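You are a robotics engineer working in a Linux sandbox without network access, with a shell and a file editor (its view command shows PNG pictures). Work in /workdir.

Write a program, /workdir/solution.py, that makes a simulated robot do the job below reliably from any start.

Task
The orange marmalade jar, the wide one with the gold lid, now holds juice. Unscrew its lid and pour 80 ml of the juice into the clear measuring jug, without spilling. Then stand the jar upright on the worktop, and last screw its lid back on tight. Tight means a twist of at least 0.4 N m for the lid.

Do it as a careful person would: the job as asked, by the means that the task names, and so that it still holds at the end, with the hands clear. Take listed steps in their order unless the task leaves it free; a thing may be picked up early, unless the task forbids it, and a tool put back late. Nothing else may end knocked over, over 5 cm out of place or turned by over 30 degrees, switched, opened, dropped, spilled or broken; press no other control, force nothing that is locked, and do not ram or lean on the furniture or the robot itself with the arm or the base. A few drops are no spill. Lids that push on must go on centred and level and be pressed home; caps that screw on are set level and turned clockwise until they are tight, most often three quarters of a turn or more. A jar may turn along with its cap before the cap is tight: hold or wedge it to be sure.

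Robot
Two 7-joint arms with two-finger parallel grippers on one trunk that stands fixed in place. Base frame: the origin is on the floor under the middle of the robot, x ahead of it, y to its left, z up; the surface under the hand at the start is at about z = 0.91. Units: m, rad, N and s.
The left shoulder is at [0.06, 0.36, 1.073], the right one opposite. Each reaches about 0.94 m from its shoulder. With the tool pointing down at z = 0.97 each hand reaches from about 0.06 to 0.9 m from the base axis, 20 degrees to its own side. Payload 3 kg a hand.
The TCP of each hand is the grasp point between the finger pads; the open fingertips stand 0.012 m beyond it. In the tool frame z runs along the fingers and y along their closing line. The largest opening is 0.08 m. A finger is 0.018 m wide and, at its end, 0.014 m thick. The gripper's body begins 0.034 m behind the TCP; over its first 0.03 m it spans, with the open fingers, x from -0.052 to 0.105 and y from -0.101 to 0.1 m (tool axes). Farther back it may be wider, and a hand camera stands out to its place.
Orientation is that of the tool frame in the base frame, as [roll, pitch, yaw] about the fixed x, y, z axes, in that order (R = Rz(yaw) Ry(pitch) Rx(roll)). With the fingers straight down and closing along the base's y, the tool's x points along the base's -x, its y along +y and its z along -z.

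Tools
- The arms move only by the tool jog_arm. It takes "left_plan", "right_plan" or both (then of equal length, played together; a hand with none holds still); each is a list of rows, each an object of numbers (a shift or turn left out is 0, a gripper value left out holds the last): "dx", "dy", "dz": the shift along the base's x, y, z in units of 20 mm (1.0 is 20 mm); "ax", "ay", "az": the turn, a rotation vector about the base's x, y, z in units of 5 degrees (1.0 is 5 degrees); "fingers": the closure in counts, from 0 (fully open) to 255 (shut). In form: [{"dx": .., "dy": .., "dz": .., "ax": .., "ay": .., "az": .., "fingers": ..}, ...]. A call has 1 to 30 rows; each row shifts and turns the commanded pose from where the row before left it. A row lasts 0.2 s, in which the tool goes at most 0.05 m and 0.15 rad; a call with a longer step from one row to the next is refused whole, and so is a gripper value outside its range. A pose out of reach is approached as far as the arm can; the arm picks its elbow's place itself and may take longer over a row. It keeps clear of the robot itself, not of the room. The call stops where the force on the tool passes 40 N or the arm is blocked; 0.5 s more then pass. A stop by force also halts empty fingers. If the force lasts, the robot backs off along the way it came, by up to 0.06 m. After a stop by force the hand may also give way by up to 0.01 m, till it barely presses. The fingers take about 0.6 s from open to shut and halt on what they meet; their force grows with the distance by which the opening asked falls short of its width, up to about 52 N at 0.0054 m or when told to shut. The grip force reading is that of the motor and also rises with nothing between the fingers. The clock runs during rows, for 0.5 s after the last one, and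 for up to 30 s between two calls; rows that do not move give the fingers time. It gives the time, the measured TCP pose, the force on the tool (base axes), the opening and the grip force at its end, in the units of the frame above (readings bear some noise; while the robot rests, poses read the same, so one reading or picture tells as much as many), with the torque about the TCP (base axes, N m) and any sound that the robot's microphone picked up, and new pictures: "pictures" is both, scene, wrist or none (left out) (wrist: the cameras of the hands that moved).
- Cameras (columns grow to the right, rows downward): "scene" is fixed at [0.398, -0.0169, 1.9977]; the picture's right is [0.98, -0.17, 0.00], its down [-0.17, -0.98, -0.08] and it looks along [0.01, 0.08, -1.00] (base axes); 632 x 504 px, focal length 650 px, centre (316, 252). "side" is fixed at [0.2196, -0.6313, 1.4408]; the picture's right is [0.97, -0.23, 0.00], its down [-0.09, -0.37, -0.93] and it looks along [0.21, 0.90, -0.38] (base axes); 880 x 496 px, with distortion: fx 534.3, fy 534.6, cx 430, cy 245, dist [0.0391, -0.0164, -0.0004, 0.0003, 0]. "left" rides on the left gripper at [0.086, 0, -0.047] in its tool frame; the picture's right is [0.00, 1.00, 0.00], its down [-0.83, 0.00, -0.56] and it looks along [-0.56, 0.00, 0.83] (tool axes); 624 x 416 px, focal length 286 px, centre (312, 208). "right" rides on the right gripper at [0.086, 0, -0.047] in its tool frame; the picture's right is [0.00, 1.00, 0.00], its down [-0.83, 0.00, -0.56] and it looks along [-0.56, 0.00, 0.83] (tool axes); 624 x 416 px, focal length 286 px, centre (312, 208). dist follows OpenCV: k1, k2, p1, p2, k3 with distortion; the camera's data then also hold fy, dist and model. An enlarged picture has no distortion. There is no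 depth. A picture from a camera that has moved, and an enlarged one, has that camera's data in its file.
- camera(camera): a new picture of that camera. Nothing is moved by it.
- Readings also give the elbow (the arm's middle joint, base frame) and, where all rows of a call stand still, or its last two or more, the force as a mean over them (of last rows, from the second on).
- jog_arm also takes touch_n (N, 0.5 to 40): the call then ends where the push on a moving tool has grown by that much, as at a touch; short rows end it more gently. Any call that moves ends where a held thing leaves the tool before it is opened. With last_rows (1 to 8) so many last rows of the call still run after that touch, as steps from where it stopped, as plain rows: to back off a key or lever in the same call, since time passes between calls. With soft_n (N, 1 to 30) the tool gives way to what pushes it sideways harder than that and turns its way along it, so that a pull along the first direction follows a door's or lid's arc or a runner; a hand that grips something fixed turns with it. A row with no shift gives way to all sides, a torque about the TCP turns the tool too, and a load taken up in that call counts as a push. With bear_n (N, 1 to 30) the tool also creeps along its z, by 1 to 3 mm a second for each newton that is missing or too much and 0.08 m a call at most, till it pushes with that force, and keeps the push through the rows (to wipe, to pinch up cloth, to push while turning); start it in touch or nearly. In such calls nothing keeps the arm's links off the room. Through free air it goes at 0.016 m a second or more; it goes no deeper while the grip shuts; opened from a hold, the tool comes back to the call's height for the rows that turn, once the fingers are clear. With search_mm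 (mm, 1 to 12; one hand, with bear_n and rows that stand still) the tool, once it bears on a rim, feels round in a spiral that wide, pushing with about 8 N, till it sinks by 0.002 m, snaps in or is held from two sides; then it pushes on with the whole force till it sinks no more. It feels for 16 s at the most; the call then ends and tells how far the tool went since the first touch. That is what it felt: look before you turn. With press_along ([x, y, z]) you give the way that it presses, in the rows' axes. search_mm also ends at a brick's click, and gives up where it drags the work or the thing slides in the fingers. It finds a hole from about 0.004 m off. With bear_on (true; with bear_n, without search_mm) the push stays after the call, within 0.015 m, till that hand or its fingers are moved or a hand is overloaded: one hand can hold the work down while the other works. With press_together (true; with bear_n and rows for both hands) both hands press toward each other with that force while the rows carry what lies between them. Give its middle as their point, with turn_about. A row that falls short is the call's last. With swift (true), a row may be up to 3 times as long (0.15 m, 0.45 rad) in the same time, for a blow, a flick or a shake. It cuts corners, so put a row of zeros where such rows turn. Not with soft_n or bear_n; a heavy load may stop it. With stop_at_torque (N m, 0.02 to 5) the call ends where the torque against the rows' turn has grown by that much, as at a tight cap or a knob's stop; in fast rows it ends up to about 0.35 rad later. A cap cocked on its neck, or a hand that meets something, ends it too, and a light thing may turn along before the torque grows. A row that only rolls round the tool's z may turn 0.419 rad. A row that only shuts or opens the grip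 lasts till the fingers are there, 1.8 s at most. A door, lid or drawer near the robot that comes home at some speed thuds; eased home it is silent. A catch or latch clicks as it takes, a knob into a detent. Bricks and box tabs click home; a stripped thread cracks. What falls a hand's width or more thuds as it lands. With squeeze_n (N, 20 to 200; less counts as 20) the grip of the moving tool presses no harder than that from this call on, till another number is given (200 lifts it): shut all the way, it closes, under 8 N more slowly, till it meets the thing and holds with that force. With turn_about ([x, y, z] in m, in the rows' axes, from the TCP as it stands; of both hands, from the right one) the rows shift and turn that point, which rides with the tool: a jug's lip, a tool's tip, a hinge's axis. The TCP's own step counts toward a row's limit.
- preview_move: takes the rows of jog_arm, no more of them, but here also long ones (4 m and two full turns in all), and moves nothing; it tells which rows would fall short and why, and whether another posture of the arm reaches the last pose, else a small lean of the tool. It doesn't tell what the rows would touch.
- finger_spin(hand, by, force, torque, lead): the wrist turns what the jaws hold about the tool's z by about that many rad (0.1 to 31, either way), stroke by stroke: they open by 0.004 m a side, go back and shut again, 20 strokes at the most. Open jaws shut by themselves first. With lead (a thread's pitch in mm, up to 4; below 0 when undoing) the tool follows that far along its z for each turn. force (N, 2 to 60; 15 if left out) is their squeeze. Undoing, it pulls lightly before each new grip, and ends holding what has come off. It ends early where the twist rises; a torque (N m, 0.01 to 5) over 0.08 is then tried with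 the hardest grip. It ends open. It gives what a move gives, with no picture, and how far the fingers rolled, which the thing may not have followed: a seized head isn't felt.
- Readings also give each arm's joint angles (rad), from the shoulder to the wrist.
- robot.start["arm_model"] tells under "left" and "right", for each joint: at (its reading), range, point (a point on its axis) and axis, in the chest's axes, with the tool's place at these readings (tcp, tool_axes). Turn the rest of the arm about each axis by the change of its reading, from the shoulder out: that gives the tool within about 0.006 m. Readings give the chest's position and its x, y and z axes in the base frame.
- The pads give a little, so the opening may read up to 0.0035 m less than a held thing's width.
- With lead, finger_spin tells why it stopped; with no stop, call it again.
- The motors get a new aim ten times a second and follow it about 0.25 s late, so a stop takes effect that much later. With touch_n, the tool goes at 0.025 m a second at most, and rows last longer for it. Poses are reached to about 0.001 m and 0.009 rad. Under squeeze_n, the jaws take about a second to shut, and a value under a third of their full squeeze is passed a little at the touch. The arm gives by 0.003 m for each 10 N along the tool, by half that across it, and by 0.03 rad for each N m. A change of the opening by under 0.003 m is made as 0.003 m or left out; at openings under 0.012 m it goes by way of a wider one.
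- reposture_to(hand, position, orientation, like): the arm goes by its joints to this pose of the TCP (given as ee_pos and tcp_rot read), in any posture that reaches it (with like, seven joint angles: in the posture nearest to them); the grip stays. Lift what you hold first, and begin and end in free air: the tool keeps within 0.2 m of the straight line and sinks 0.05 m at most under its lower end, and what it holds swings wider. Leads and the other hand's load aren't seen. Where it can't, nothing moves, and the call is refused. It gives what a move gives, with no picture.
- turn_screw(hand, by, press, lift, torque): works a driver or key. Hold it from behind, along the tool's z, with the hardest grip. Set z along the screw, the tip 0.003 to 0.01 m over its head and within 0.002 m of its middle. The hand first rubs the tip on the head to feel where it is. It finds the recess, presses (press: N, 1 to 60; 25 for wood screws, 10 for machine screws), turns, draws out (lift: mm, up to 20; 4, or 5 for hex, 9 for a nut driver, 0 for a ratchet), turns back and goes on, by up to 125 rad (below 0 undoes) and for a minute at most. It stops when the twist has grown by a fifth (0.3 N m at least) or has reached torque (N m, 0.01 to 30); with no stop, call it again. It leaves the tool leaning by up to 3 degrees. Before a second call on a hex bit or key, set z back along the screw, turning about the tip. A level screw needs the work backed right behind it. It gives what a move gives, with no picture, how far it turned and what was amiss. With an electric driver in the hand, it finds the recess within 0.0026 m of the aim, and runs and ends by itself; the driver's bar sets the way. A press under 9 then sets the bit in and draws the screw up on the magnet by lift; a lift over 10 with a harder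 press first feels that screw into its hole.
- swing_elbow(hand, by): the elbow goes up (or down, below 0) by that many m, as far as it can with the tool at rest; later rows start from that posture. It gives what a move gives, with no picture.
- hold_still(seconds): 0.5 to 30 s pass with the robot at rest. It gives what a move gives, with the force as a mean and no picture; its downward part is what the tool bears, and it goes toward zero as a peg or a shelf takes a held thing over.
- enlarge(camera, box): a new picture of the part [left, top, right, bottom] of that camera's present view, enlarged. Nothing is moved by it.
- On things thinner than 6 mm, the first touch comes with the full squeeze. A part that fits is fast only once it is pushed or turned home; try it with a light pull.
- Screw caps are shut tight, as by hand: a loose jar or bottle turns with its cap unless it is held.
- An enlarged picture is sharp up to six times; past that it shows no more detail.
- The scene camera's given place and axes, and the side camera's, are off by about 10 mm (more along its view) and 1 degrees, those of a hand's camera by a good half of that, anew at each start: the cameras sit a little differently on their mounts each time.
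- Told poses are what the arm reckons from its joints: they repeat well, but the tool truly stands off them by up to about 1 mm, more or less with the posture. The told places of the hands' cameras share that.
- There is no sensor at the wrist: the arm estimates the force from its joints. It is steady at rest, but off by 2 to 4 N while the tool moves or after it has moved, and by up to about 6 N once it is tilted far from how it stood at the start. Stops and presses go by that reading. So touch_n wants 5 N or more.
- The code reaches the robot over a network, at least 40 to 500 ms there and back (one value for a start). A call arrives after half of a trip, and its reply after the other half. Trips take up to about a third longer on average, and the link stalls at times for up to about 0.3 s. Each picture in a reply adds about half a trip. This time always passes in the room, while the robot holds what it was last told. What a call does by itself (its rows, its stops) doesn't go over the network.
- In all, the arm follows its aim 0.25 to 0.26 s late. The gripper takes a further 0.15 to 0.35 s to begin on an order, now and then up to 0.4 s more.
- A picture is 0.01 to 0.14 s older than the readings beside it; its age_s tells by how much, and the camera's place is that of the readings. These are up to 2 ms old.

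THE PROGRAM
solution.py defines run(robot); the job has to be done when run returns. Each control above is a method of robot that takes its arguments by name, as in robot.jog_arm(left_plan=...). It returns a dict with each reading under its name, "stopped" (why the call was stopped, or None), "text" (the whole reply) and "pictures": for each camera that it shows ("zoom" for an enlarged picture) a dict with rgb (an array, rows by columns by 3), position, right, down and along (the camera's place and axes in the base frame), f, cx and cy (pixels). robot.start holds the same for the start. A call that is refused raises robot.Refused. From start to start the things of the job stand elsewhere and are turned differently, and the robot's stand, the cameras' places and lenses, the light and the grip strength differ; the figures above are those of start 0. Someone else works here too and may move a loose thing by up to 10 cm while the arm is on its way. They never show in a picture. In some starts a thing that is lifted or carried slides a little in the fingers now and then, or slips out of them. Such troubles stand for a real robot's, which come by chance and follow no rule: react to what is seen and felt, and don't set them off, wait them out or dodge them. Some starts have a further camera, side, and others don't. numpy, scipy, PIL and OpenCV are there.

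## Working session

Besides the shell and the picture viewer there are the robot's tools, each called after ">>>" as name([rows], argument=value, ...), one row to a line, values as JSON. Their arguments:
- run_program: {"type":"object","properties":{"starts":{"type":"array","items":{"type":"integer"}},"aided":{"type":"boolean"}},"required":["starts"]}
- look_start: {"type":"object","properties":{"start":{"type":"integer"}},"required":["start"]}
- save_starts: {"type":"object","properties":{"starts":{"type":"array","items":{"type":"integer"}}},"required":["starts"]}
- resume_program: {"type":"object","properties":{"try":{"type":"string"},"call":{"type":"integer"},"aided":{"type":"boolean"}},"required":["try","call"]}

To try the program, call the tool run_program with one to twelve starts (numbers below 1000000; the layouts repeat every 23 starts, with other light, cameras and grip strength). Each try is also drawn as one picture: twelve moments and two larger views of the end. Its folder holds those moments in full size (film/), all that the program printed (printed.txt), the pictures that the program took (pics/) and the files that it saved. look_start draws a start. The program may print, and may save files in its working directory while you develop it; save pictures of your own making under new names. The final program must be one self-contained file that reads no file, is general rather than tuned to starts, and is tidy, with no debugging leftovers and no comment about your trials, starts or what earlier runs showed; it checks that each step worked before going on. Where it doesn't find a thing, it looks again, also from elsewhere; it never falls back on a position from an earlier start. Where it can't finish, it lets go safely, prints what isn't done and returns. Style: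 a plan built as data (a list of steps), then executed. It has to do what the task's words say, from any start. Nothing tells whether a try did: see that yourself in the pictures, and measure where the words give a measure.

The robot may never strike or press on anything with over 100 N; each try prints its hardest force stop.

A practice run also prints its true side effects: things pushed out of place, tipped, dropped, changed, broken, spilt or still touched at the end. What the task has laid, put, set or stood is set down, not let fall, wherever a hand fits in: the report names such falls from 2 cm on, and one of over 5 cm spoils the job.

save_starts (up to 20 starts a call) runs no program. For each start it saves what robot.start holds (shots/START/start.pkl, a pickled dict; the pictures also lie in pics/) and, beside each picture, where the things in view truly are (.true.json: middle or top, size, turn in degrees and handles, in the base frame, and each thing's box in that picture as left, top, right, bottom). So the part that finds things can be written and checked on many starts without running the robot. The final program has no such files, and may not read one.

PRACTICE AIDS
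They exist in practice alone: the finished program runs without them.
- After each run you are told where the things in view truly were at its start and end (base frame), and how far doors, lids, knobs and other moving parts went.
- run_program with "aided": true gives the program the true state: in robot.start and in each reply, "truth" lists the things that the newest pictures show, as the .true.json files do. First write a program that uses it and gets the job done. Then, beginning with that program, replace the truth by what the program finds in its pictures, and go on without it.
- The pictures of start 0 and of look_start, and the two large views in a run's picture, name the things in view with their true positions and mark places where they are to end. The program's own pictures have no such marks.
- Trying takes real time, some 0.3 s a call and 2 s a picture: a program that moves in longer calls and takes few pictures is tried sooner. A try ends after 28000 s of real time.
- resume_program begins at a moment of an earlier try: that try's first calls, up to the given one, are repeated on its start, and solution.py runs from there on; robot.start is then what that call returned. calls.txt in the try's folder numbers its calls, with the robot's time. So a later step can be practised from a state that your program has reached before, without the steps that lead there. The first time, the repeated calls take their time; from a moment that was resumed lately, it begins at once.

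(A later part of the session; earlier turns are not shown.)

```bash
cd /workdir; cat src/c_plan.py src/d_arm.py
```

```text
# ---------------------------------------------------------------- arms and room

HOLD_HEIGHT = 0.0565                     # the holder's TCP over the worktop
WORK_DEPTH, POUR_DEPTH = 0.0095, 0.0055  # and short of the jar's axis: clear of the lid hand, or deep and safe
ENTRY_BACK, CARRY_UP = 0.055, 0.17
LID_GRIP = 0.0025                        # the lid hand's TCP over the lid's top
SIGHT_BACK, GAUGE_AHEAD = 0.08, 0.06     # the lip's places for seeing the jug, and the juice without it
STROKE = math.radians(90)                # in a longer one the lid hand would meet the holder's camera
HOLD_POSTURE = np.array([-0.05, 0.15, 0.55, 2.1, -1.7, 1.55, -0.9])
HOLDER_REST = above([0.30, 0.36], 0.59), down_tool(0.0)
OPENER_REST = above([0.38, -0.48], 0.39), down_tool(math.pi / 2)
HAND_BALLS = np.array(
    [(0, y, -0.066, 0.034) for y in (-0.07, -0.035, 0, 0.035, 0.07)]
    + [(0, y, z, 0.014) for y in (-0.05, 0.05) for z in (-0.02, 0.0)]
    + [(-0.033, 0, -0.07, 0.02), (0.06, 0, -0.068, 0.012), (0.09, 0, -0.055, 0.018)])


class Chain:
    """An arm's kinematics, from the model that the robot gives. Postures come in batches (n x 7)."""

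    def __init__(self, start, hand):
        model = start['arm_model'][hand]
        axes, origin = np.array(start['chest axes']).T, np.array(start['chest position'])
        self.at = np.array(model['at'])
        self.low, self.high = np.array(model['range']).T
        self.point = np.array(model['point']) @ axes.T + origin
        self.axis = np.array(model['axis']) @ axes.T
        self.axis /= length(self.axis)[:, None]
        self.tcp = axes @ model['tcp'] + origin
        self.tool = Rotation.from_matrix(axes @ np.array(model['tool_axes']).T).as_matrix()

    def bearing(self, spot):
        """The direction from the shoulder to a spot."""
        return np.arctan2(spot[..., 1] - self.point[0, 1], spot[..., 0] - self.point[0, 0])

    def forward(self, joints):
        """The TCP, the tool's axes, and a point and the direction of each joint's axis."""
        count = len(joints)
        turn, shift = np.tile(np.eye(3), (count, 1, 1)), np.zeros((count, 3))
        points, axes = np.empty((count, 7, 3)), np.empty((count, 7, 3))
        for j in range(7):
            points[:, j], axes[:, j] = turn @ self.point[j] + shift, turn @ self.axis[j]
            turn = turn @ turned(np.outer(joints[:, j] - self.at[j], self.axis[j]))
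            shift = points[:, j] - turn @ self.point[j]
        return turn @ self.tcp + shift, turn @ self.tool, points, axes

    def solve(self, joints, tcp, tool):
        """The postures that the arm takes from these to reach the poses, and their joints' least leeway."""
        for _ in range(40):
            now, axes_now, points, axes = self.forward(joints)
            miss = np.hstack([tcp - now, 0.3 * turn_between(axes_now, tool)])
            size = length(miss)
            if size.max() < 1e-3:
                break
            moves = np.concatenate([np.cross(axes, now[:, None] - points), 0.3 * axes], 2)
            miss *= np.minimum(1, 0.1 / (size + 1e-9))[:, None]
            pull = np.linalg.solve(moves.transpose(0, 2, 1) @ moves + 2e-4 * np.eye(6), miss[..., None])
            joints = np.clip(joints + (moves @ pull)[..., 0], self.low, self.high)
        leeway = np.minimum(joints - self.low, self.high - joints).min(axis=1)
        return joints, np.where(size < 3e-3, leeway, -1.0)

    def balls(self, joints):
        """Balls (x, y, z, radius) that cover the arm's links, and those that cover its hand."""
        tcp, tool, points, axes = self.forward(joints)
        shoulder, upper, elbow, wrist, flange = (points[:, j] for j in (0, 2, 3, 4, 6))
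        fore = axes[:, 4] * np.sign(axes[0, 4] @ (elbow[0] - wrist[0]))
        bulge, along = axes[:, 5], tool[:, :, 2]
        links = [(shoulder + share * (upper - shoulder), 0.07) for share in (0.35, 0.7)]
        links += [(shoulder + side * axes[:, 1], 0.065) for side in (-0.07, 0, 0.07)] + [(shoulder - 0.12 * UP, 0.08)]
        links += [(elbow + side * axes[:, 3], 0.065) for side in (-0.05, 0.05)]
        links += [(wrist + back * fore + out * bulge, radius) for back, out, radius in
                  ((0.33, 0, 0.065), (0.24, 0, 0.06), (0.16, 0.05, 0.045), (0.08, 0.08, 0.045),
                   (0, 0.07, 0.06), (0, 0, 0.055))]
        links += [(flange - back * along, 0.05) for back in (0.115, 0.07, 0.025)]
        links = np.stack([np.c_[centre, np.full(len(tcp), radius)] for centre, radius in links], 1)
        hand = np.tile(HAND_BALLS, (len(tcp), 1, 1))
        hand[..., :3] = tcp[:, None] + HAND_BALLS[:, :3] @ tool.transpose(0, 2, 1)
        return links, hand


def gap_between(first, second):
    apart = length(first[:, :, None, :3] - second[:, None, :, :3])
    return (apart - first[:, :, None, 3] - second[:, None, :, 3]).min(axis=(1, 2))


def holding(spot, yaw, back=0.0, up=0.0):
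    """The holder's pose for a jar at a spot."""
    return above(spot, HOLD_HEIGHT + up) - (WORK_DEPTH + back) * heading(yaw), level_tool(yaw)


def standing_seat(depth):
    """How the standing jar sits in a holder that is so far short of its axis."""
    return np.array([depth, 0.0, RIM_HEIGHT - HOLD_HEIGHT, 0.0])


def stroke_tool(yaw, share):
    """The lid hand's axes, facing a holder with that yaw, at a share of an anticlockwise stroke."""
    return down_tool(yaw + math.pi + (share - 0.5) * STROKE)


def pouring(jug, yaw, seat, tilt, back=0.0, up=0.0):
    """The holder's pose with the jar at a tilt, its lip over the jug and its foot just above the jug's rim."""
    tool = level_tool(yaw, tilt - seat[3])
    lip = LEVEL @ (seat[:3] + turned([0, seat[3], 0]) @ [RIM_RADIUS, 0, 0])
    foot = JAR_HEIGHT * max(math.cos(tilt), 0) + 0.01 * math.sin(tilt)
    return above(jug, JUG_HEIGHT + 0.012 + foot + up) - back * heading(yaw) - tool @ lip, tool


class Room:
    """What is free on and over the worktop."""

    def __init__(self, bare, jar, jug):
        self.jug = jug
        xs, ys = CELLS[:, 0, 0], CELLS[0, :, 1]
        self.edge = xs[int(np.median(bare.argmax(axis=0)[bare.any(axis=0)]))]
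        last = len(ys) - 1 - bare[:, ::-1].argmax(axis=1)
        self.wall = max(ys[int(np.percentile(last[bare.any(axis=1)], 60))], jug[1] + JUG_RIM) + 0.01
        free = bare | (CELLS[..., 0] < self.edge + 0.012)
        free |= (length(CELLS - jar) < JAR_RADIUS + 0.025) | (length(CELLS - jug) < JUG_WITH_HANDLE)
        self.clutter = ndimage.distance_transform_edt(~ndimage.binary_opening(~free, iterations=2)) * CELL

    def from_clutter(self, spots):
        index = np.moveaxis((spots[..., :2] - CELLS[0, 0]) / CELL, -1, 0)
        return ndimage.map_coordinates(self.clutter, index, order=1, mode='nearest')

    def footing(self, spots):
        """How far the worktop is clear round these spots."""
        return np.min([self.from_clutter(spots), spots[..., 0] - self.edge,
                       length(spots - self.jug) - JUG_WITH_HANDLE], axis=0)

    def in_plain_view(self, place):
        """The cells that are seen from a place with no other thing in the way."""
        shares = np.array([0.0, 0.5, 1.0]) * 0.1 / (place[2] - WORKTOP)
        return np.all([self.from_clutter(CELLS + share * (place[:2] - CELLS)) > 0.005 for share in shares], axis=0)

    def clear_way(self, start, ends, radius):
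        """Whether a thing can go low over the worktop, straight from a spot to each of the ends."""
        way = start + np.linspace(0, 1, 25)[:, None, None] * (ends - start)
        gaps = np.minimum(self.from_clutter(way), length(way - self.jug) - JUG_WITH_HANDLE) - radius
        return (gaps > np.minimum(gaps[0] - 0.002, 0.02)).all(axis=0)

    def gap(self, balls):
        """The least gap between each set of balls and the things on the worktop or the wall."""
        height = balls[..., 2] - WORKTOP
        from_jug = (length(balls[..., :2] - self.jug) - JUG_WITH_HANDLE).clip(0)
        gaps = np.min([np.hypot(self.from_clutter(balls), (height - CLUTTER_HEIGHT).clip(0)),
                       np.hypot(from_jug, (height - JUG_HEIGHT).clip(0)), self.wall - balls[..., 1]], axis=0)
        return (gaps - balls[..., 3]).min(axis=-1)

    def ease(self, chain, joints, poses, other=None):
        """Follow the poses from a posture: the postures, and how safe they are (1 is ample, 0 touches)."""
        postures, ease = [], np.inf
        for tcp, tool in poses:
            joints, leeway = chain.solve(joints, tcp, tool)
            links, hand = chain.balls(joints)
            ease = np.minimum(ease, np.minimum(leeway / 0.25, self.gap(np.hstack([links, hand])) / 0.03))
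            if other is not None:
                apart = np.minimum(gap_between(links, np.hstack(other)), gap_between(hand, other[0]))
                ease = np.minimum(ease, apart / 0.02)
            postures.append(joints)
        return postures, ease


def spots_round(centre, reach, step):
    offsets = np.arange(-round(reach / step), round(reach / step) + 1) * step
    return centre + np.dstack(np.meshgrid(offsets, offsets)).reshape(-1, 2)


def rank_stations(room, holder, opener, spots, yaw, cost):
    """The spots and holder's yaws at which both hands can work on the jar, the best first.

    With each come the holder's postures over the jar and at it.
    """
    seed = HOLD_POSTURE - np.outer(holder.bearing(spots), np.eye(7)[0])
    resting = opener.solve(opener.at[None], *OPENER_REST)[0]
    entry = [holding(spots, yaw, *way) for way in ((ENTRY_BACK, CARRY_UP), (ENTRY_BACK, 0), (0, 0))]
    (over, _, at), ease = room.ease(holder, seed, entry, opener.balls(resting))
    strokes = [(above(spots, SHUT_HEIGHT + LID_GRIP), stroke_tool(yaw, share)) for share in (0, 0.5, 1)]
    _, opening = room.ease(opener, np.tile(resting, (len(yaw), 1)), strokes, holder.balls(at))
    ease = np.min([ease, opening, (room.footing(spots) - JAR_RADIUS) / 0.025], axis=0)
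    order = (cost - ease.clip(None, 1) - 0.05 * ease.clip(0, 2)).argsort()
    return [(spots[k], yaw[k], over[k], at[k]) for k in order if ease[k] > 0.15]


def plan_pour(room, holder, joints, seat, opener_balls):
    """The holder's best yaw for pouring, coming from a posture with the jar lifted."""
    skews = np.radians(np.arange(30, 111, 5))
    yaw = holder.bearing(room.jug) + skews
    poses = [pouring(room.jug, yaw, seat, math.radians(tilt), back, 0.04) for tilt, back in
             ((0, SIGHT_BACK), (45, SIGHT_BACK), (45, 0), (70, 0), (92, 0), (45, 0), (35, -GAUGE_AHEAD))]
    ease = room.ease(holder, np.tile(joints, (len(yaw), 1)), poses, opener_balls)[1]
    best = (ease.clip(None, 1.2) - 0.2 * abs(skews - math.radians(70))).argmax()
    debug('pour yaw', np.degrees(yaw[best]), ease[best])
    if ease[best] < 0.05:
        raise Trouble('there is no room to pour')
    return yaw[best]


def plan_lid_place(room, opener, joints, spots, cost, jar, holder_balls):
    """The best of the spots for laying down or picking up the lid: the spot and the lid hand's yaw; or None."""
    yaws = np.radians(np.arange(30, 211, 15))
    spots, cost, yaw = np.repeat(spots, len(yaws), 0), np.repeat(cost, len(yaws)), np.tile(yaws, len(spots))
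    glass = [[[*above(jar, height), JAR_RADIUS + 0.005] for height in (0.025, 0.05, 0.08)]]
    others = np.hstack([*holder_balls, glass])
    poses = [(above(spots, LID_HEIGHT + lift), down_tool(yaw)) for lift in (0.14, 0.07, 0.0)]
    ease = room.ease(opener, np.tile(joints, (len(yaw), 1)), poses, (others, others))[1]
    best = (ease.clip(None, 1.2) - cost - 0.03 * abs(yaw - math.radians(150))).argmax()
    debug('lid place', spots[best], np.degrees(yaw[best]), ease[best])
    return (spots[best], yaw[best]) if ease[best] > 0.15 else None

# ---------------------------------------------------------------- driving an arm

def eased(count):
    """Shares of a way, starting and ending softly."""
    return (1 - np.cos(np.arange(1, count + 1) * math.pi / count)) / 2


class Arm:
    """One arm with its gripper and camera. Both arms share the newest readings."""

    def __init__(self, robot, readings, hand, load_width):
        self.robot, self.readings, self.hand, self.load_width = robot, readings, hand, load_width
        self.chain = Chain(robot.start, hand)
        self.mount = np.zeros(6)
        self.other = None

    tcp = property(lambda self: self.read('ee_pos'))
    tool = property(lambda self: Rotation.from_euler('xyz', self.read('tcp_rot')).as_matrix())
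    joints = property(lambda self: self.read('joint angles'))
    width = property(lambda self: float(self.read('grip_width')))
    force = property(lambda self: self.read('ft_force'))
    twist = property(lambda self: self.read('ft_torque')[2])
    holds = property(lambda self: abs(self.width - self.load_width) < 0.0035 and self.read('grasp_force') > 15)
    height = property(lambda self: self.tcp[2] - WORKTOP)

    def read(self, name):
        return np.array(self.readings[f'{self.hand}_{name}'], float)

    def call(self, name, **arguments):
        reply = getattr(self.robot, name)(**arguments)
        self.readings.update(reply)
        return reply

    def jog(self, rows, **options):
        """Play rows; returns why they were stopped, or None."""
        for first in range(0, len(rows), 30):
            stopped = self.call('jog_arm', **{f'{self.hand}_plan': rows[first:first + 30]}, **options)['stopped']
            if stopped:
                return stopped
        return None

    def follow(self, poses, **options):
        """Pass through poses, one for each row; returns why it was stopped, or None."""
        rows, (tcp, tool) = [], (self.tcp, self.tool)
        for next_tcp, next_tool in poses:
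            shift, turn = next_tcp - tcp, turn_between(tool, next_tool)
            parts = int(max(length(shift) / 0.048, length(turn) / 0.145)) + 1
            steps = np.r_[shift / 0.02, np.degrees(turn) / 5] / parts
            rows += [dict(zip(('dx', 'dy', 'dz', 'ax', 'ay', 'az'), steps.tolist()))] * parts
            tcp, tool = next_tcp, next_tool
        return self.jog(rows, **options)

    def glide(self, tcp, tool=None, pace=1.0, **options):
        """Go straight to a pose; returns why it was stopped, or None."""
        shift = tcp - self.tcp
        turn = np.zeros(3) if tool is None else turn_between(self.tool, tool)
        count = math.ceil(max(length(shift) / 0.027, length(turn) / 0.085, 1e-6) / pace) + 1
        return self.follow([(self.tcp + share * shift, turned(share * turn) @ self.tool)
                            for share in eased(count)], **options)

    def go(self, tcp, tool=None, pace=1.0, **options):
        """Go straight to a pose, and make sure of being there."""
        tool = self.tool if tool is None else tool
        shares = eased(8)[:, None]
        way = self.tcp + shares * (tcp - self.tcp), turned(shares * turn_between(self.tool, tool)) @ self.tool
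        self.keep_apart(self.chain.solve(np.tile(self.joints, (8, 1)), *way)[0])
        stopped = self.glide(tcp, tool, pace, **options)
        if not stopped and not self.is_at(tcp, tool):
            stopped = self.glide(tcp, tool, pace, **options)
        self.confirm(stopped, tcp, tool)

    def balls(self):
        return self.chain.balls(self.joints[None])

    def keep_apart(self, postures):
        if gap_between(np.hstack(self.chain.balls(postures)), np.hstack(self.other.balls())).min() < -0.008:
            raise Trouble(f'the {self.hand} arm would meet the other one')

    def is_at(self, tcp, tool):
        return length(self.tcp - tcp) < 0.005 and length(turn_between(self.tool, tool)) < 0.04

    def confirm(self, stopped, tcp, tool):
        if stopped or not self.is_at(tcp, tool):
            raise Trouble(f'the {self.hand} hand did not get to {np.round(tcp, 3)} ({stopped or "out of reach"})')

    def pass_through(self, poses):
        """Pass through poses, and make sure of being at the last."""
        self.confirm(self.follow(poses), *poses[-1])

    def swing(self, posture):
        """Go to the pose of a far posture, along the curve that the joints would take."""
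        count = math.ceil(abs(posture - self.joints).max() / 0.05) + 1
        postures = self.joints + eased(count)[:, None] * (posture - self.joints)
        self.keep_apart(postures)
        self.pass_through(list(zip(*self.chain.forward(postures)[:2])))

    def open(self, counts=0):
        self.jog([{'fingers': counts}])

    def grip(self):
        self.jog([{'fingers': 255}])
        if not self.holds:
            raise Trouble(f'the {self.hand} hand has not got hold')

    def sink(self, height):
        """Creep down till the hand touches, which is expected with the TCP at a height. Returns whether it did."""
        z, steps = self.height, []
        while z > height - 0.008:
            steps.append(0.003 if z > height + 0.007 else 0.001)
            z -= steps[-1]
        return bool(self.jog([{'dz': -step / 0.02} for step in steps], touch_n=6))

    def set_down(self, height):
        """Lower what the hand holds till it stands, expecting that with the TCP at a height over the worktop."""
        if self.height > height + 0.03:
            self.go(above(self.tcp, height + 0.025), pace=0.5)
        for _ in range(4):
            before = self.height
            if not self.sink(height) or not self.holds:
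                break
            if self.height < height + 0.003 or self.height > before - 0.0015:
                return
        raise Trouble(f'the {self.hand} hand ' + ('found nothing to set its load on' if self.holds else 'lost its load'))

    def rise(self, height):
        """Go straight up to a height over the worktop, unless the TCP is higher."""
        if self.height < height:
            self.go(above(self.tcp, height), pace=0.5)

    def wait(self, seconds):
        self.call('hold_still', seconds=seconds)

    def look(self, box=None):
        if box is None:
            picture = self.call('camera', camera=self.hand)['pictures'][self.hand]
        else:
            picture = self.call('enlarge', camera=self.hand, box=box)['pictures']['zoom']
        return View(picture, self.tcp, self.tool, self.mount)

    def calibrate(self):
        """Measure the camera's mount from the open fingers."""
        picture = self.robot.start['pictures'].get(self.hand)
        for _ in range(3):
            picture = picture or self.call('camera', camera=self.hand)['pictures'][self.hand]
            self.mount, share = measure_mount(picture, self.width)
            if share > 0.55:
                return
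            picture = None
            self.go(self.tcp - [0.0, 0.0, 0.02], turned(0.3 * UP) @ self.tool)
        raise Trouble(f'the {self.hand} camera does not show its fingers')
```

```bash
cd /workdir; cat src/e_job.py
```

```text
# ---------------------------------------------------------------- the job

SURVEYS = [([0.29, 0.27], [0.29, -0.09]), ([0.37, 0.37], [0.37, 0.0]),   # places of the left and right camera
           ([0.42, 0.12], [0.40, -0.26]), ([0.25, 0.33], [0.48, -0.08])]
SURVEY_HEIGHT, SURVEY_LEAN = 0.51, math.radians(14)
LID_CARRY, LID_HOVER = 0.16, 0.019
LID_OVER_RIM = 0.0052                     # the shut lid's top, as the holder's camera sees both
RISE_PER_STROKE, LOOSE_RISE = 0.0011, 0.0035
AJAR = 20                                 # finger counts that just clear the lid
HELD_PLAY = (0.012, 0, 0.014, 0.2)        # how far the jar may slide in the fingers
CARRY_TILT, SIGHT_TILT = math.radians(15), math.radians(50)
FIRM_NM, AMPLE_NM = 1.4 * TIGHT_NM, 2 * TIGHT_NM


def seen(thing, name):
    if thing is None:
        raise Trouble(f'{name} is not to be seen where it was')
    return thing


class Job:
    """The steps, and what is known so far."""

    def __init__(self, robot):
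        readings = dict(robot.start)
        self.holder, self.opener = Arm(robot, readings, 'left', 0.0705), Arm(robot, readings, 'right', 0.0595)
        self.holder.other, self.opener.other = self.opener, self.holder
        self.room = self.jar = self.lid = None        # the lid has a spot only while it lies on the worktop
        self.yaw = self.pour_yaw = None               # of the holder
        self.posture = self.first_posture = None      # the holder's over the jar, and before it went there
        self.seat = None                              # of the jar in the holder, once it has been opened
        self.gauge_tilt = self.full_ml = self.left_ml = None

    poured_ml = property(lambda self: self.full_ml - self.left_ml if self.full_ml else 0.0)
    lifted = property(lambda self: self.holder.height > HOLD_HEIGHT + 0.03)

    # ------------------------------------------------------------ finding and holding the jar

    def calibrate(self):
        self.holder.calibrate()
        self.opener.calibrate()

    def survey(self):
        """Find the jar, the jug and the free worktop, looking from more places till they are clear."""
        tool = down_tool(0.0, SURVEY_LEAN)
        bare, lids, rings = False, [], []
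        for places in SURVEYS:
            moves = list(zip((self.holder, self.opener), above(places, SURVEY_HEIGHT) - tool @ CAMERA_AT))
            for arm, tcp in sorted(moves, key=lambda move: -abs(move[1][1] - move[0].other.tcp[1])):
                arm.go(tcp, tool)
            for view in (self.holder.look(), self.opener.look()):
                bare |= bare_cells(view)
                lids.append(find_lid(view, SHUT_HEIGHT))
                rings.append(jug_scores(view))
            if len(lids) < 4 or not any(lids):
                continue
            self.jar = max(filter(None, lids), key=lambda lid: lid[1])[0]
            jug = clear_best(np.sort(rings, axis=0)[-2:].mean(axis=0) * ~near(self.jar, JAR_RADIUS + JUG_FOOT))
            debug('survey', self.jar, jug, *DBG)
            if jug is not None:
                self.room = Room(bare, self.jar, jug)
                return
        raise Trouble('the jug was not found' if any(lids) else 'the jar was not found')

    def best_station(self, spots, yaws, cost):
        """The best spot and holder's yaw for working on the jar, with the lid in reach if it is off; or None."""
        for spot, yaw, over, at in rank_stations(self.room, self.holder.chain, self.opener.chain, spots, yaws, cost):
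            if self.lid is None or length(spot - self.lid) > 0.09 and self.way_to_lid(spot, at):
                return spot, yaw, over
        return None

    def way_to_lid(self, jar, holder_joints):
        return plan_lid_place(self.room, self.opener.chain, self.opener.joints, self.lid[None], [0], jar,
                              self.holder.chain.balls(holder_joints[None]))

    def choose_station(self):
        """The spot, near the jar's, where both hands can best work on it, with the holder's yaw and posture."""
        spots = spots_round(np.array([0.42, -0.06]), 0.3, 0.03)
        spots = np.vstack([self.jar, spots[(self.room.footing(spots) > JAR_RADIUS + 0.02) & (spots[:, 0] < 0.56)]])
        way = length(spots - self.jar)
        cost = way + 0.2 * (way > 0) + 0.3 * ~self.room.clear_way(self.jar, spots, JAR_RADIUS)
        skews = np.radians([43, 50, 57, 64, 72, 82, 95])
        station = self.best_station(np.repeat(spots, len(skews), 0),
                                    np.add.outer(self.holder.chain.bearing(spots), skews).ravel(),
                                    np.add.outer(cost, 0.1 * abs(skews - skews[3])).ravel())
        if station is None:
            raise Trouble('there is no room to work on the jar')
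        debug('station', station[0], np.degrees(station[1]))
        return station

    def take_lid(self, spot, height, tool, lifts=(0.14, 0.04)):
        """Home in on the lid from above and grip it. Returns its spot."""
        for lift in lifts:
            self.opener.go(above(spot, height + lift), tool)
            spot = seen(find_lid(self.opener.look(), height, near(spot, 0.03)), 'the lid')[0]
        self.opener.go(above(spot, height + 0.025), tool)
        self.opener.go(above(spot, height + LID_GRIP), tool, touch_n=10)
        self.opener.grip()
        return spot

    def make_room(self):
        """Carry the shut jar by its lid to where both hands can work on it, if it does not stand there."""
        arm = self.opener
        station, self.yaw, self.posture = self.choose_station()
        if length(station - self.jar) < 1e-6:
            return
        lift = 0.02 if self.room.clear_way(self.jar, station[None], JAR_RADIUS)[0] else JUG_HEIGHT + 0.02
        stops = above(np.linspace(self.jar, station, 5), SHUT_HEIGHT + LID_GRIP)
        yaws = arm.chain.bearing(self.jar) + np.radians(np.arange(-80, 81, 10))
        poses = [(np.tile(stop, (len(yaws), 1)), down_tool(yaws)) for stop in stops]
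        ease = self.room.ease(arm.chain, np.tile(arm.joints, (len(yaws), 1)), poses)[1]
        yaw = yaws[(ease.clip(None, 1.5) - 0.1 * abs(yaws - yaws.mean() + 0.4)).argmax()]
        self.holder.go(*HOLDER_REST)
        self.take_lid(self.jar, SHUT_HEIGHT, down_tool(yaw))
        arm.go(arm.tcp + lift * UP, pace=0.5)
        arm.go(stops[-1] + lift * UP, pace=0.6)
        arm.set_down(SHUT_HEIGHT + LID_GRIP)
        arm.open()
        arm.rise(SHUT_HEIGHT + 0.05)
        self.jar = seen(find_lid(arm.look(), SHUT_HEIGHT, near(station, 0.02)), 'the jar')[0]
        arm.rise(0.3)

    def spot_jar(self, within):
        """Where the holder's camera sees the standing jar, shut or open, near its known spot; or None."""
        view = self.holder.look()
        if self.seat is None:
            found = find_lid(view, SHUT_HEIGHT, near(self.jar, within))
            return found and found[0]
        guess = np.r_[(above(self.jar, RIM_HEIGHT) - view.tcp) @ view.tool @ LEVEL, 0]
        seat = find_seat(view, guess, (within, within, 0, 0))
        debug('open jar', guess, *DBG)
        return None if seat is None else jar_pose(view.tcp, view.tool, seat)[0][:2]

    def close_in(self):
        """From above and behind the jar, bring the holder round it, looking at it on the way, and grip."""
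        arm = self.holder
        for up in (0.06, 0.0):
            arm.go(*holding(self.jar, self.yaw, ENTRY_BACK, up), touch_n=12)
            if up or self.seat is not None:
                self.jar = seen(self.spot_jar(0.015), 'the jar')
            else:
                self.jar = seen(locate_lid(arm.look(), above(self.jar, SHUT_HEIGHT)), 'the jar')[:2]
        arm.go(*holding(self.jar, self.yaw, 0.04))
        arm.go(*holding(self.jar, self.yaw), pace=0.4, touch_n=10)
        arm.grip()

    def hold_jar(self):
        """Take the shut jar from the side."""
        self.opener.go(*OPENER_REST)
        self.first_posture = self.holder.joints
        self.holder.swing(self.posture)
        self.jar = seen(self.spot_jar(0.015), 'the jar')
        self.close_in()

    def keep_hold(self):
        """Find the open jar and take it again if it has left the holder."""
        arm = self.holder
        if arm.holds:
            return
        arm.open()
        arm.rise(HOLD_HEIGHT + CARRY_UP)
        for back, up in ((0, 0.12), (0, CARRY_UP), (0.03, 0.14)):
            arm.go(*holding(self.jar, self.yaw, ENTRY_BACK + back, up))
            spot = self.spot_jar(0.05)
            if spot is not None:
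                self.jar = spot
                return self.close_in()
        raise Trouble('the open jar does not stand where it was')

    # ------------------------------------------------------------ opening

    def lid_on_jar(self):
        """Where the holder's camera sees the top of the lid on the standing jar; or None."""
        return locate_lid(self.holder.look(), above(self.jar, SHUT_HEIGHT + LOOSE_RISE / 2))

    def find_loose_lid(self):
        """Find the lid on the worktop."""
        arm = self.opener
        views = [(above(self.jar + shift, 0.4), down_tool(math.radians(yaw)))
                 for shift, yaw in (([0.05, -0.2], 110), ([0.15, -0.08], 170), ([0.0, -0.12], 45))]
        for pose in [OPENER_REST] + views:
            arm.go(*pose)
            view = arm.look()
            found = find_lid(view, LID_HEIGHT, self.room.in_plain_view(view.place))
            debug('loose lid', *DBG)
            if found:
                self.lid = found[0]
                return arm.go(*OPENER_REST)
        raise Trouble('the lid was not found')

    def unscrew(self):
        """Turn the lid, stroke by stroke, till it follows a light pull, and lift it."""
        arm = self.opener
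        grip = above(self.take_lid(self.jar, SHUT_HEIGHT, stroke_tool(self.yaw, 0)), SHUT_HEIGHT + LID_GRIP)
        for stroke in range(9):
            rise = RISE_PER_STROKE * (stroke < 4) * UP
            arm.pass_through([(grip + share * rise, stroke_tool(self.yaw, share)) for share in eased(18)])
            grip = grip + rise
            if stroke >= 2:
                height = arm.height
                arm.jog([{'dz': 0.05}] * 4)
                debug('pull', arm.height - height, arm.force)
                if arm.height - height > 0.0028 or not arm.holds:
                    arm.go(grip + 0.02 * UP, touch_n=8)
                    return arm.rise(LID_CARRY)
                arm.jog([{'dz': -0.2}])
            arm.open(AJAR)
            arm.go(grip, stroke_tool(self.yaw, 0))
            arm.grip()
        raise Trouble('the lid does not come off')

    def open_jar(self):
        """Unscrew the lid and lay it on the worktop."""
        arm = self.opener
        if self.lid_on_jar() is not None:
            self.unscrew()
            spots = spots_round(self.jar - [0, 0.2], 0.21, 0.03)
            spots = spots[(self.room.footing(spots) > 0.06) & (length(spots - self.jar) > 0.13)]
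            place = plan_lid_place(self.room, arm.chain, arm.joints, spots, length(spots - self.jar), self.jar,
                                   self.holder.balls())
            if place is None:
                raise Trouble('there is no room for the lid')
            arm.go(above(place[0], LID_CARRY), down_tool(place[1]), pace=0.7)
            arm.set_down(LID_HEIGHT + LID_GRIP)
        self.clear_opener()
        self.seat = seen(find_seat(self.holder.look(), standing_seat(WORK_DEPTH), HELD_PLAY), 'the rim')

    # ------------------------------------------------------------ pouring

    def check_seat(self):
        """See how the jar sits in the hand now. Returns the view, the middle of the rim and the jar's axes."""
        view = self.holder.look()
        self.seat = seen(find_seat(view, self.seat, HELD_PLAY), 'the rim')
        debug('seat', 1000 * self.seat)
        return view, *jar_pose(view.tcp, view.tool, self.seat)

    def regrip(self, depth):
        """Let the jar stand free, and take it again that far short of its axis."""
        arm = self.holder
        arm.open()
        arm.wait(0.5)
        self.jar = seen(self.spot_jar(0.015), 'the jar')
        arm.go(*holding(self.jar, self.yaw, depth - WORK_DEPTH), touch_n=10)
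        arm.grip()
        self.seat = standing_seat(depth)
        self.check_seat()

    def lift_jar(self):
        self.keep_hold()
        if not self.lifted:
            self.regrip(POUR_DEPTH)
        self.holder.rise(HOLD_HEIGHT + CARRY_UP)

    def tip(self, degrees_per_s, *aim):
        """Bring the jar smoothly to a tilt, with its lip so far back from the jug's axis and so much higher."""
        tilt = self.hand_tilt() + self.seat[3]
        off = self.holder.tcp - pouring(self.room.jug, self.pour_yaw, self.seat, tilt)[0]
        start = np.array([tilt, -off @ heading(self.pour_yaw), off[2]])
        change = aim - start
        seconds = max(math.degrees(abs(change[0])) / degrees_per_s, length(change[1:]) / 0.05, 0.5)
        self.holder.pass_through([pouring(self.room.jug, self.pour_yaw, self.seat, *(start + share * change))
                                  for share in eased(math.ceil(5 * seconds))])

    def hand_tilt(self):
        return -math.asin(self.holder.tool[2, 2])

    def dry_tilt(self):
        """A tilt at which the juice is still well short of the lip."""
        return tilt_that_keeps(self.left_ml) - math.radians(8)

    def gauge(self):
        """Measure the juice that is left in the jar."""
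        for seconds in (1.5, 2, 3):
            self.holder.wait(seconds)
            ml = measure_juice(*self.check_seat())
            debug('gauge', ml, *DBG)
            if ml is not None:
                self.left_ml = ml
                return
        raise Trouble('the juice is not to be seen')

    def sight_jug(self):
        """For each cell near the jug's known spot, how clearly the holder's camera shows the jug there."""
        view, top, axes = self.check_seat()
        fingers = view.tcp + np.array([(0, y, z) for y in (-0.07, 0.07) for z in (0.012, -0.03)]) @ view.tool.T
        hidden = np.vstack([top + ring(RIM_RADIUS + 0.003) @ axes.T, fingers])
        return jug_scores(view, hidden) * near(self.room.jug, 0.13)

    def jug_in_place(self):
        scores = self.sight_jug()
        spot, score = best_cell(scores * near(self.room.jug, 0.012))
        debug('jug', spot, score, scores.max())
        if score < max(0.28, 0.85 * scores.max()):
            return False
        self.room.jug = spot
        return True

    def come_to_jug(self):
        """Carry the jar to the jug's near side, following the jug if it stands elsewhere now."""
        arm = self.holder
        for _ in range(3):
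            self.pour_yaw = plan_pour(self.room, arm.chain, arm.joints, self.seat, self.opener.balls())
            arm.go(*pouring(self.room.jug, self.pour_yaw, self.seat, CARRY_TILT, SIGHT_BACK, 0.04), pace=0.4)
            if self.gauge_tilt is None:
                self.gauge()
                self.gauge_tilt = tilt_for_gauging(self.left_ml)
            tilt = min(SIGHT_TILT, self.dry_tilt())
            self.tip(15, tilt, SIGHT_BACK, 0.04)
            if self.jug_in_place():
                return
            scores = 0
            for back, up in ((0.08, 0.14), (0.14, 0.1), (0.02, 0.1)):
                self.tip(15, tilt, back, up)
                scores += self.sight_jug()
            self.tip(15, CARRY_TILT, SIGHT_BACK, 0.04)
            self.room.jug = seen(clear_best(scores), 'the jug')
            debug('jug moved to', self.room.jug, *DBG)
        raise Trouble('the jug does not stay in one place')

    def pour_to(self, tilt):
        """Tip the jar slowly to a tilt, let it run till it stops, and come back. Returns the hand's tilt."""
        self.tip(15, self.dry_tilt(), 0.0, 0.0)
        if not self.jug_in_place():
            raise Trouble('the jug is not under the jar')
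        self.tip(4, tilt - math.radians(1), 0.0, 0.0)
        self.tip(1, tilt, 0.0, 0.0)
        self.holder.wait(4)
        reached = self.hand_tilt()
        self.tip(15, SIGHT_TILT, 0.0, 0.0)
        return reached

    def pour(self):
        """Pour most of the juice, measure what is left, and pour what is missing."""
        self.lift_jar()
        self.come_to_jug()
        extra, reached = math.radians(1), None   # the tilt that it takes beyond bringing the juice to the lip
        for _ in range(8):
            pitch = self.seat[3]
            self.tip(15, self.gauge_tilt, -GAUGE_AHEAD, 0.04)
            self.gauge()
            self.full_ml = self.full_ml or self.left_ml
            if reached is not None:
                needed = reached + min(pitch, self.seat[3]) - tilt_that_keeps(self.left_ml)
                debug('POURED', self.poured_ml, 'full', self.full_ml, 'extra', np.degrees(extra), np.degrees(needed))
                extra = max(needed, 0)
            if self.poured_ml > WANTED_ML - 2.5:
                return
            if self.full_ml < WANTED_ML + 5:
                raise Trouble('there is too little juice in the jar')
            missing = WANTED_ML - self.poured_ml
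            reached = self.pour_to(tilt_that_keeps(self.left_ml - max(0.8 * missing, min(missing, 8))) + extra)
        raise Trouble('the juice does not run')

    def tip_back(self):
        if self.holder.holds and self.hand_tilt() > CARRY_TILT + 0.1:
            self.tip(15, CARRY_TILT, 0.0, 0.04)

    def put_jar_down(self):
        arm = self.holder
        self.tip_back()
        arm.go(*holding(self.jar, self.yaw, POUR_DEPTH - WORK_DEPTH, CARRY_UP + 0.03), pace=0.4)
        self.check_seat()
        tool = level_tool(self.yaw, -self.seat[3])
        arm.go(above(self.jar, RIM_HEIGHT + CARRY_UP) - jar_pose(0, tool, self.seat)[0], tool)
        arm.set_down(arm.height - CARRY_UP)
        debug('stood', arm.tcp, arm.force)

    def stand_jar(self):
        """Stand the jar on the worktop, where the lid can be fetched and put on, and hold it there."""
        if not self.lifted and self.lid_on_jar() is not None:
            return
        self.keep_hold()
        self.tip_back()
        self.find_loose_lid()
        if self.best_station(self.jar[None], np.array([self.yaw]), 0) is None:
            self.lift_jar()
            self.jar, self.yaw, _ = self.choose_station()
        if self.lifted:
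            self.put_jar_down()
        self.regrip(WORK_DEPTH)

    # ------------------------------------------------------------ shutting

    def shut_jar(self):
        """Set the lid on the jar and screw it tight."""
        arm, tool = self.opener, stroke_tool(self.yaw, 1)
        if self.lid is None:
            self.unscrew()
        else:
            way = self.way_to_lid(self.jar, self.holder.joints)
            if way is None:
                raise Trouble('the lid is out of reach')
            self.take_lid(self.lid, LID_HEIGHT, down_tool(way[1]))
            arm.rise(LID_CARRY)
        self.lid = None
        top = jar_pose(self.holder.tcp, self.holder.tool, self.seat)[0] + LID_OVER_RIM * UP
        hover = top + LID_HOVER * UP
        arm.go(above(top, LID_CARRY), tool, pace=0.7)
        arm.go(above(top, SHUT_HEIGHT + LID_GRIP + LID_HOVER), pace=0.5, touch_n=8)
        off = seen(locate_lid(self.holder.look(), hover), 'the lid') - hover
        debug('lid off by', 1000 * off, DBG[1])
        arm.go(arm.tcp - off)
        arm.set_down(arm.height - LID_HOVER + LOOSE_RISE)
        arm.open()
        arm.rise(SHUT_HEIGHT + 0.04)
        self.tighten(self.take_lid(self.jar, SHUT_HEIGHT + LOOSE_RISE, tool, (0.04,)))
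        off = seen(self.lid_on_jar(), 'the lid') - top
        debug('shut off by', 1000 * off, DBG[1])
        if off[2] > 0.002:
            raise Trouble('the lid is not screwed home')

    def tighten(self, axis):
        """Turn the lid clockwise in steps, small ones once it bites, till both hands feel the twist; then let go."""
        arm, biting, firm = self.opener, False, 0
        for stroke in range(1, 11):
            slack = arm.twist - self.holder.twist
            while (left := turn_between(stroke_tool(self.yaw, 0), arm.tool)[2]) > math.radians(2):
                if biting:
                    arm.jog([{'az': -0.2}] * 3)
                else:
                    rows = [{'az': -min(math.degrees(left), 15) / 20}] * 4
                    biting = bool(arm.jog(rows, bear_n=5, stop_at_torque=FIRM_NM))
                twist = (arm.twist - self.holder.twist - slack) / 2
                debug('turned', arm.tcp, np.degrees(left), twist, arm.twist, self.holder.twist, biting)
                biting = biting or twist > 0.5 * FIRM_NM
                firm += twist > FIRM_NM
                if twist > AMPLE_NM or firm == 6:
                    return arm.open()
            arm.open(AJAR)
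            arm.go(above(axis, SHUT_HEIGHT + LID_GRIP + max(LOOSE_RISE - stroke * RISE_PER_STROKE, 0)),
                   stroke_tool(self.yaw, 1))
            arm.grip()
        raise Trouble('the lid does not get tight')

    # ------------------------------------------------------------ letting go

    def clear_opener(self):
        arm = self.opener
        if arm.holds:
            arm.sink(LID_HEIGHT)
        arm.open()
        arm.rise(0.25)
        arm.go(*OPENER_REST)

    def clear_hands(self):
        """Let go of everything, setting it down first, and take both hands away."""
        arm = self.holder
        self.clear_opener()
        if self.first_posture is None:
            return
        if arm.holds and self.lifted:
            self.put_jar_down()
        arm.open()
        if arm.height < HOLD_HEIGHT + 0.07:
            arm.go(*holding(self.jar, self.yaw, ENTRY_BACK, arm.height - HOLD_HEIGHT), pace=0.5)
        arm.rise(HOLD_HEIGHT + CARRY_UP)

    def start_over(self):
        self.clear_hands()
        if self.first_posture is not None:
            self.holder.swing(self.first_posture)
            self.first_posture = None
```

```bash
cd /workdir; cat src/f_run.py dev/trace.py dev/audit.py dev/tr.py dev/common.py dev/build.sh
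```

```text
# What is to be done, how, what to do when that fails, and how many steps to go back then.
PLAN = [
    ("measure the cameras' mounts", Job.calibrate, Job.start_over, 0),
    ('find the jar and the jug', Job.survey, Job.start_over, 0),
    ('make room round the jar', Job.make_room, Job.start_over, 1),
    ('hold the jar', Job.hold_jar, Job.start_over, 2),
    ('unscrew the lid', Job.open_jar, Job.clear_opener, 0),
    ('pour 80 ml into the jug', Job.pour, Job.tip_back, 0),
    ('stand the jar upright', Job.stand_jar, Job.tip_back, 0),
    ('screw the lid on tight', Job.shut_jar, Job.clear_opener, 1),
    ('take the hands away', Job.clear_hands, Job.clear_opener, 0),
]
TRIES = 6


def run(robot):
    job, index, failures = Job(robot), 0, [0] * len(PLAN)
    try:
        while index < len(PLAN):
            aim, act, undo, back = PLAN[index]
            debug('==', aim, job.holder.readings['t'])
            try:
                act(job)
                index += 1
            except (Trouble, robot.Refused) as trouble:
                print(f'Could not {aim}: {trouble}.')
                failures[index] += 1
                if failures[index] == TRIES:
                    raise
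                undo(job)
                index -= back
    except (Trouble, robot.Refused) as trouble:
        print(f'Giving up: {trouble}. Not done:', '; '.join(step[0] for step in PLAN[index:]))
        try:
            job.clear_hands()
        except (Trouble, robot.Refused) as trouble:
            print(f'The hands stay where they are: {trouble}.')
    else:
        print(f'Done: {job.poured_ml:.0f} ml poured, and the jar is shut.')

import pickle as _pk, traceback as _tb, builtins as _bi
np.set_printoptions(precision=4, suppress=True, linewidth=170)
class _Traced:
    def __init__(s, r): s._r=r; s.start=r.start; s.Refused=r.Refused; s.log=[('start',{},r.start)]; s.seen={}
    def __getattr__(s, n):
        def f(**k):
            o=getattr(s._r,n)(**k); s.log.append((n,k,o))
            return o
        return f
_run=run
def run(robot):
    global print, debug
    t=_Traced(robot); lines=[]
    def debug(*a):
        lines.append('[%d] '%(len(t.log)-1)+' '.join(('%.4g'%x if isinstance(x,(float,np.floating)) else str(x)) for x in a))
        if _LOUD: _bi.print(lines[-1])
    def print(*a):
        debug(*a)
        if not _LOUD: _bi.print(lines[-1][:170])
    try: _run(t)
    except Exception: lines.append(_tb.format_exc()); _bi.print(lines[-1].strip().split("\n")[-1][:200])
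    open('log.txt','w').write('\n'.join(lines)+'\n')
    _pk.dump(t.log,open('trace.pkl','wb'))

def audit(job):
    jug=job.room.jug; best=None
    yaws=np.radians(np.arange(-180,180,10.))
    for arm in (job.opener,):
      for dist in (0.2,0.26,0.32):
        R=level_tool(yaws,math.radians(50))@turned([0,0,math.pi]); tcp=above(jug,0.06)-dist*heading(yaws)-R@CAMERA_AT
        turn=turn_between(arm.tool,R); top=tcp+0.2*UP
        poses=[(arm.tcp+s*(top-arm.tcp),turned(s*turn)@arm.tool) for s in (.25,.5,.75,1)]+[(tcp+0.1*UP,R),(tcp,R)]
        glass=np.array([[[*above(job.jar,h),0.045] for h in (0.025,0.05,0.08)]])
        o=np.hstack([*arm.other.balls(),glass])
        post,ease=job.room.ease(arm.chain,np.tile(arm.joints,(len(yaws),1)),poses,(o,o))
        d=job.jar-jug; side=abs(heading(yaws)[:,0]*d[1]-heading(yaws)[:,1]*d[0]); behind=heading(yaws)[:,:2]@d>0
        ease=np.minimum(ease,np.where(behind|(length(d)>dist+.05),9,(side-0.06)/0.03))
        k=ease.argmax(); sc=min(ease[k],0.8)-dist
        if best is None or sc>best[0]: best=(sc,ease[k],arm,tcp[k],R[k],dist)
    _,ease,arm,tcp,R,dist=best
    debug('audit',ease,tcp,dist)
    if ease<0.25: return
    arm.go(tcp+0.2*UP,R); arm.go(tcp,R,pace=0.6)
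    v=View(dict(rgb=np.zeros((4,4,3)),f=286,cx=312,cy=208),arm.tcp,arm.tool,arm.mount)
    u,w=v.project(above(jug,0.022)); h=int(286*0.075/dist); z=arm.look([int(u-h),int(w-h*2/3),int(u+h),int(w+h*2/3)])
    _pk.dump((z.rgb.astype(np.uint8),z.f,z.centre,z.place,z.axes,jug,job.poured_ml),open('audit.pkl','wb'))
    arm.go(tcp+0.2*UP,R)
_clear=Job.clear_hands
def _final(job):
    _clear(job)
    try:
        job.start_over(); job.holder.go(*HOLDER_REST); audit(job)
    except Trouble as t: debug('audit failed',t)
import pickle,sys,glob
import numpy as np
np.set_printoptions(precision=4,suppress=True,linewidth=200)
def loadT(run): return pickle.load(open(glob.glob(f'/workdir/runs/{run}*/trace.pkl')[0],'rb'))
def things(o):
    out=[]
    for t in o.get('truth') or []:
        n='jar' if t['name']=='orange marmalade jar' else 'jug' if 'jug' in t['name'] else 'lid' if t['name']=='lid' and t['size'][0]>0.05 else None
        if n: out.append('%s %s y%d t%d'%(n,t['centre'],t['yaw'],t['tilt']))
    return '; '.join(out)
if __name__=='__main__':
    T=loadT(sys.argv[1]); a,b=int(sys.argv[2]),int(sys.argv[3])
    for i,(n,k,o) in list(enumerate(T))[a:b+1]:
        if n in('camera','enlarge'): print(i,n,k['camera'],things(o)); continue
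        h='left' if 'left_plan' in k or k.get('hand')=='left' or n=='hold_still' else 'right'
        print(i,n[:4],h[0],len(k.get(h+'_plan',[])),o['t'],o[h+'_ee_pos'],'F',o[h+'_ft_force'],'Tz',o[h+'_ft_torque'][2],'w',o[h+'_grip_width'],o[h+'_grasp_force'],(o['stopped'] or '')[:70],[l for l in o['text'].split('\n') if 'sound' in l or 'heard' in l] or '')
import sys,glob
src=''.join(open(f).read() for f in sorted(glob.glob('/workdir/src/[a-e]_*.py')))
exec(compile(src,'src','exec'))
from tr import loadT
np.set_printoptions(precision=4,suppress=True,linewidth=200)
def views(run):
    """yield (index, hand, View, reply) for all hand-camera pictures in a trace"""
    T=loadT(run); rd=dict(T[0][2]); 
    mount={h:measure_mount(rd['pictures'][h],rd[h+'_grip_width'])[0] for h in('left','right')}
    out={}
    for i,(n,k,o) in enumerate(T):
        rd.update(o)
        if n in('camera','enlarge') and k['camera'] in mount:
            h=k['camera']; p=o['pictures'][h if n=='camera' else 'zoom']
            v=View(p,np.array(rd[h+'_ee_pos']),Rotation.from_euler('xyz',rd[h+'_tcp_rot']).as_matrix(),mount[h]); v.hand=h; v.reply=o; v.rd=dict(rd)
            out[i]=v
    return out
def truth(o,name):
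    for t in o.get('truth') or []:
        if name=='jar' and t['name']=='orange marmalade jar' or name=='jug' and 'jug' in t['name'] or name=='lid' and t['name']=='lid' and t['size'][0]>0.05: return t
def save(name,img): cv2.imwrite(name,np.clip(img,0,255).astype(np.uint8)[...,::-1] if img.ndim==3 else np.clip(img,0,255).astype(np.uint8))
#!/bin/bash
# usage: build.sh LOUD extra.py...
cd /workdir; L=$1; shift
cat src/[a-e]_*.py "$@" src/f_run.py dev/trace.py > solution.py; echo "_LOUD=$L" >> solution.py; python3 -m py_compile solution.py
```

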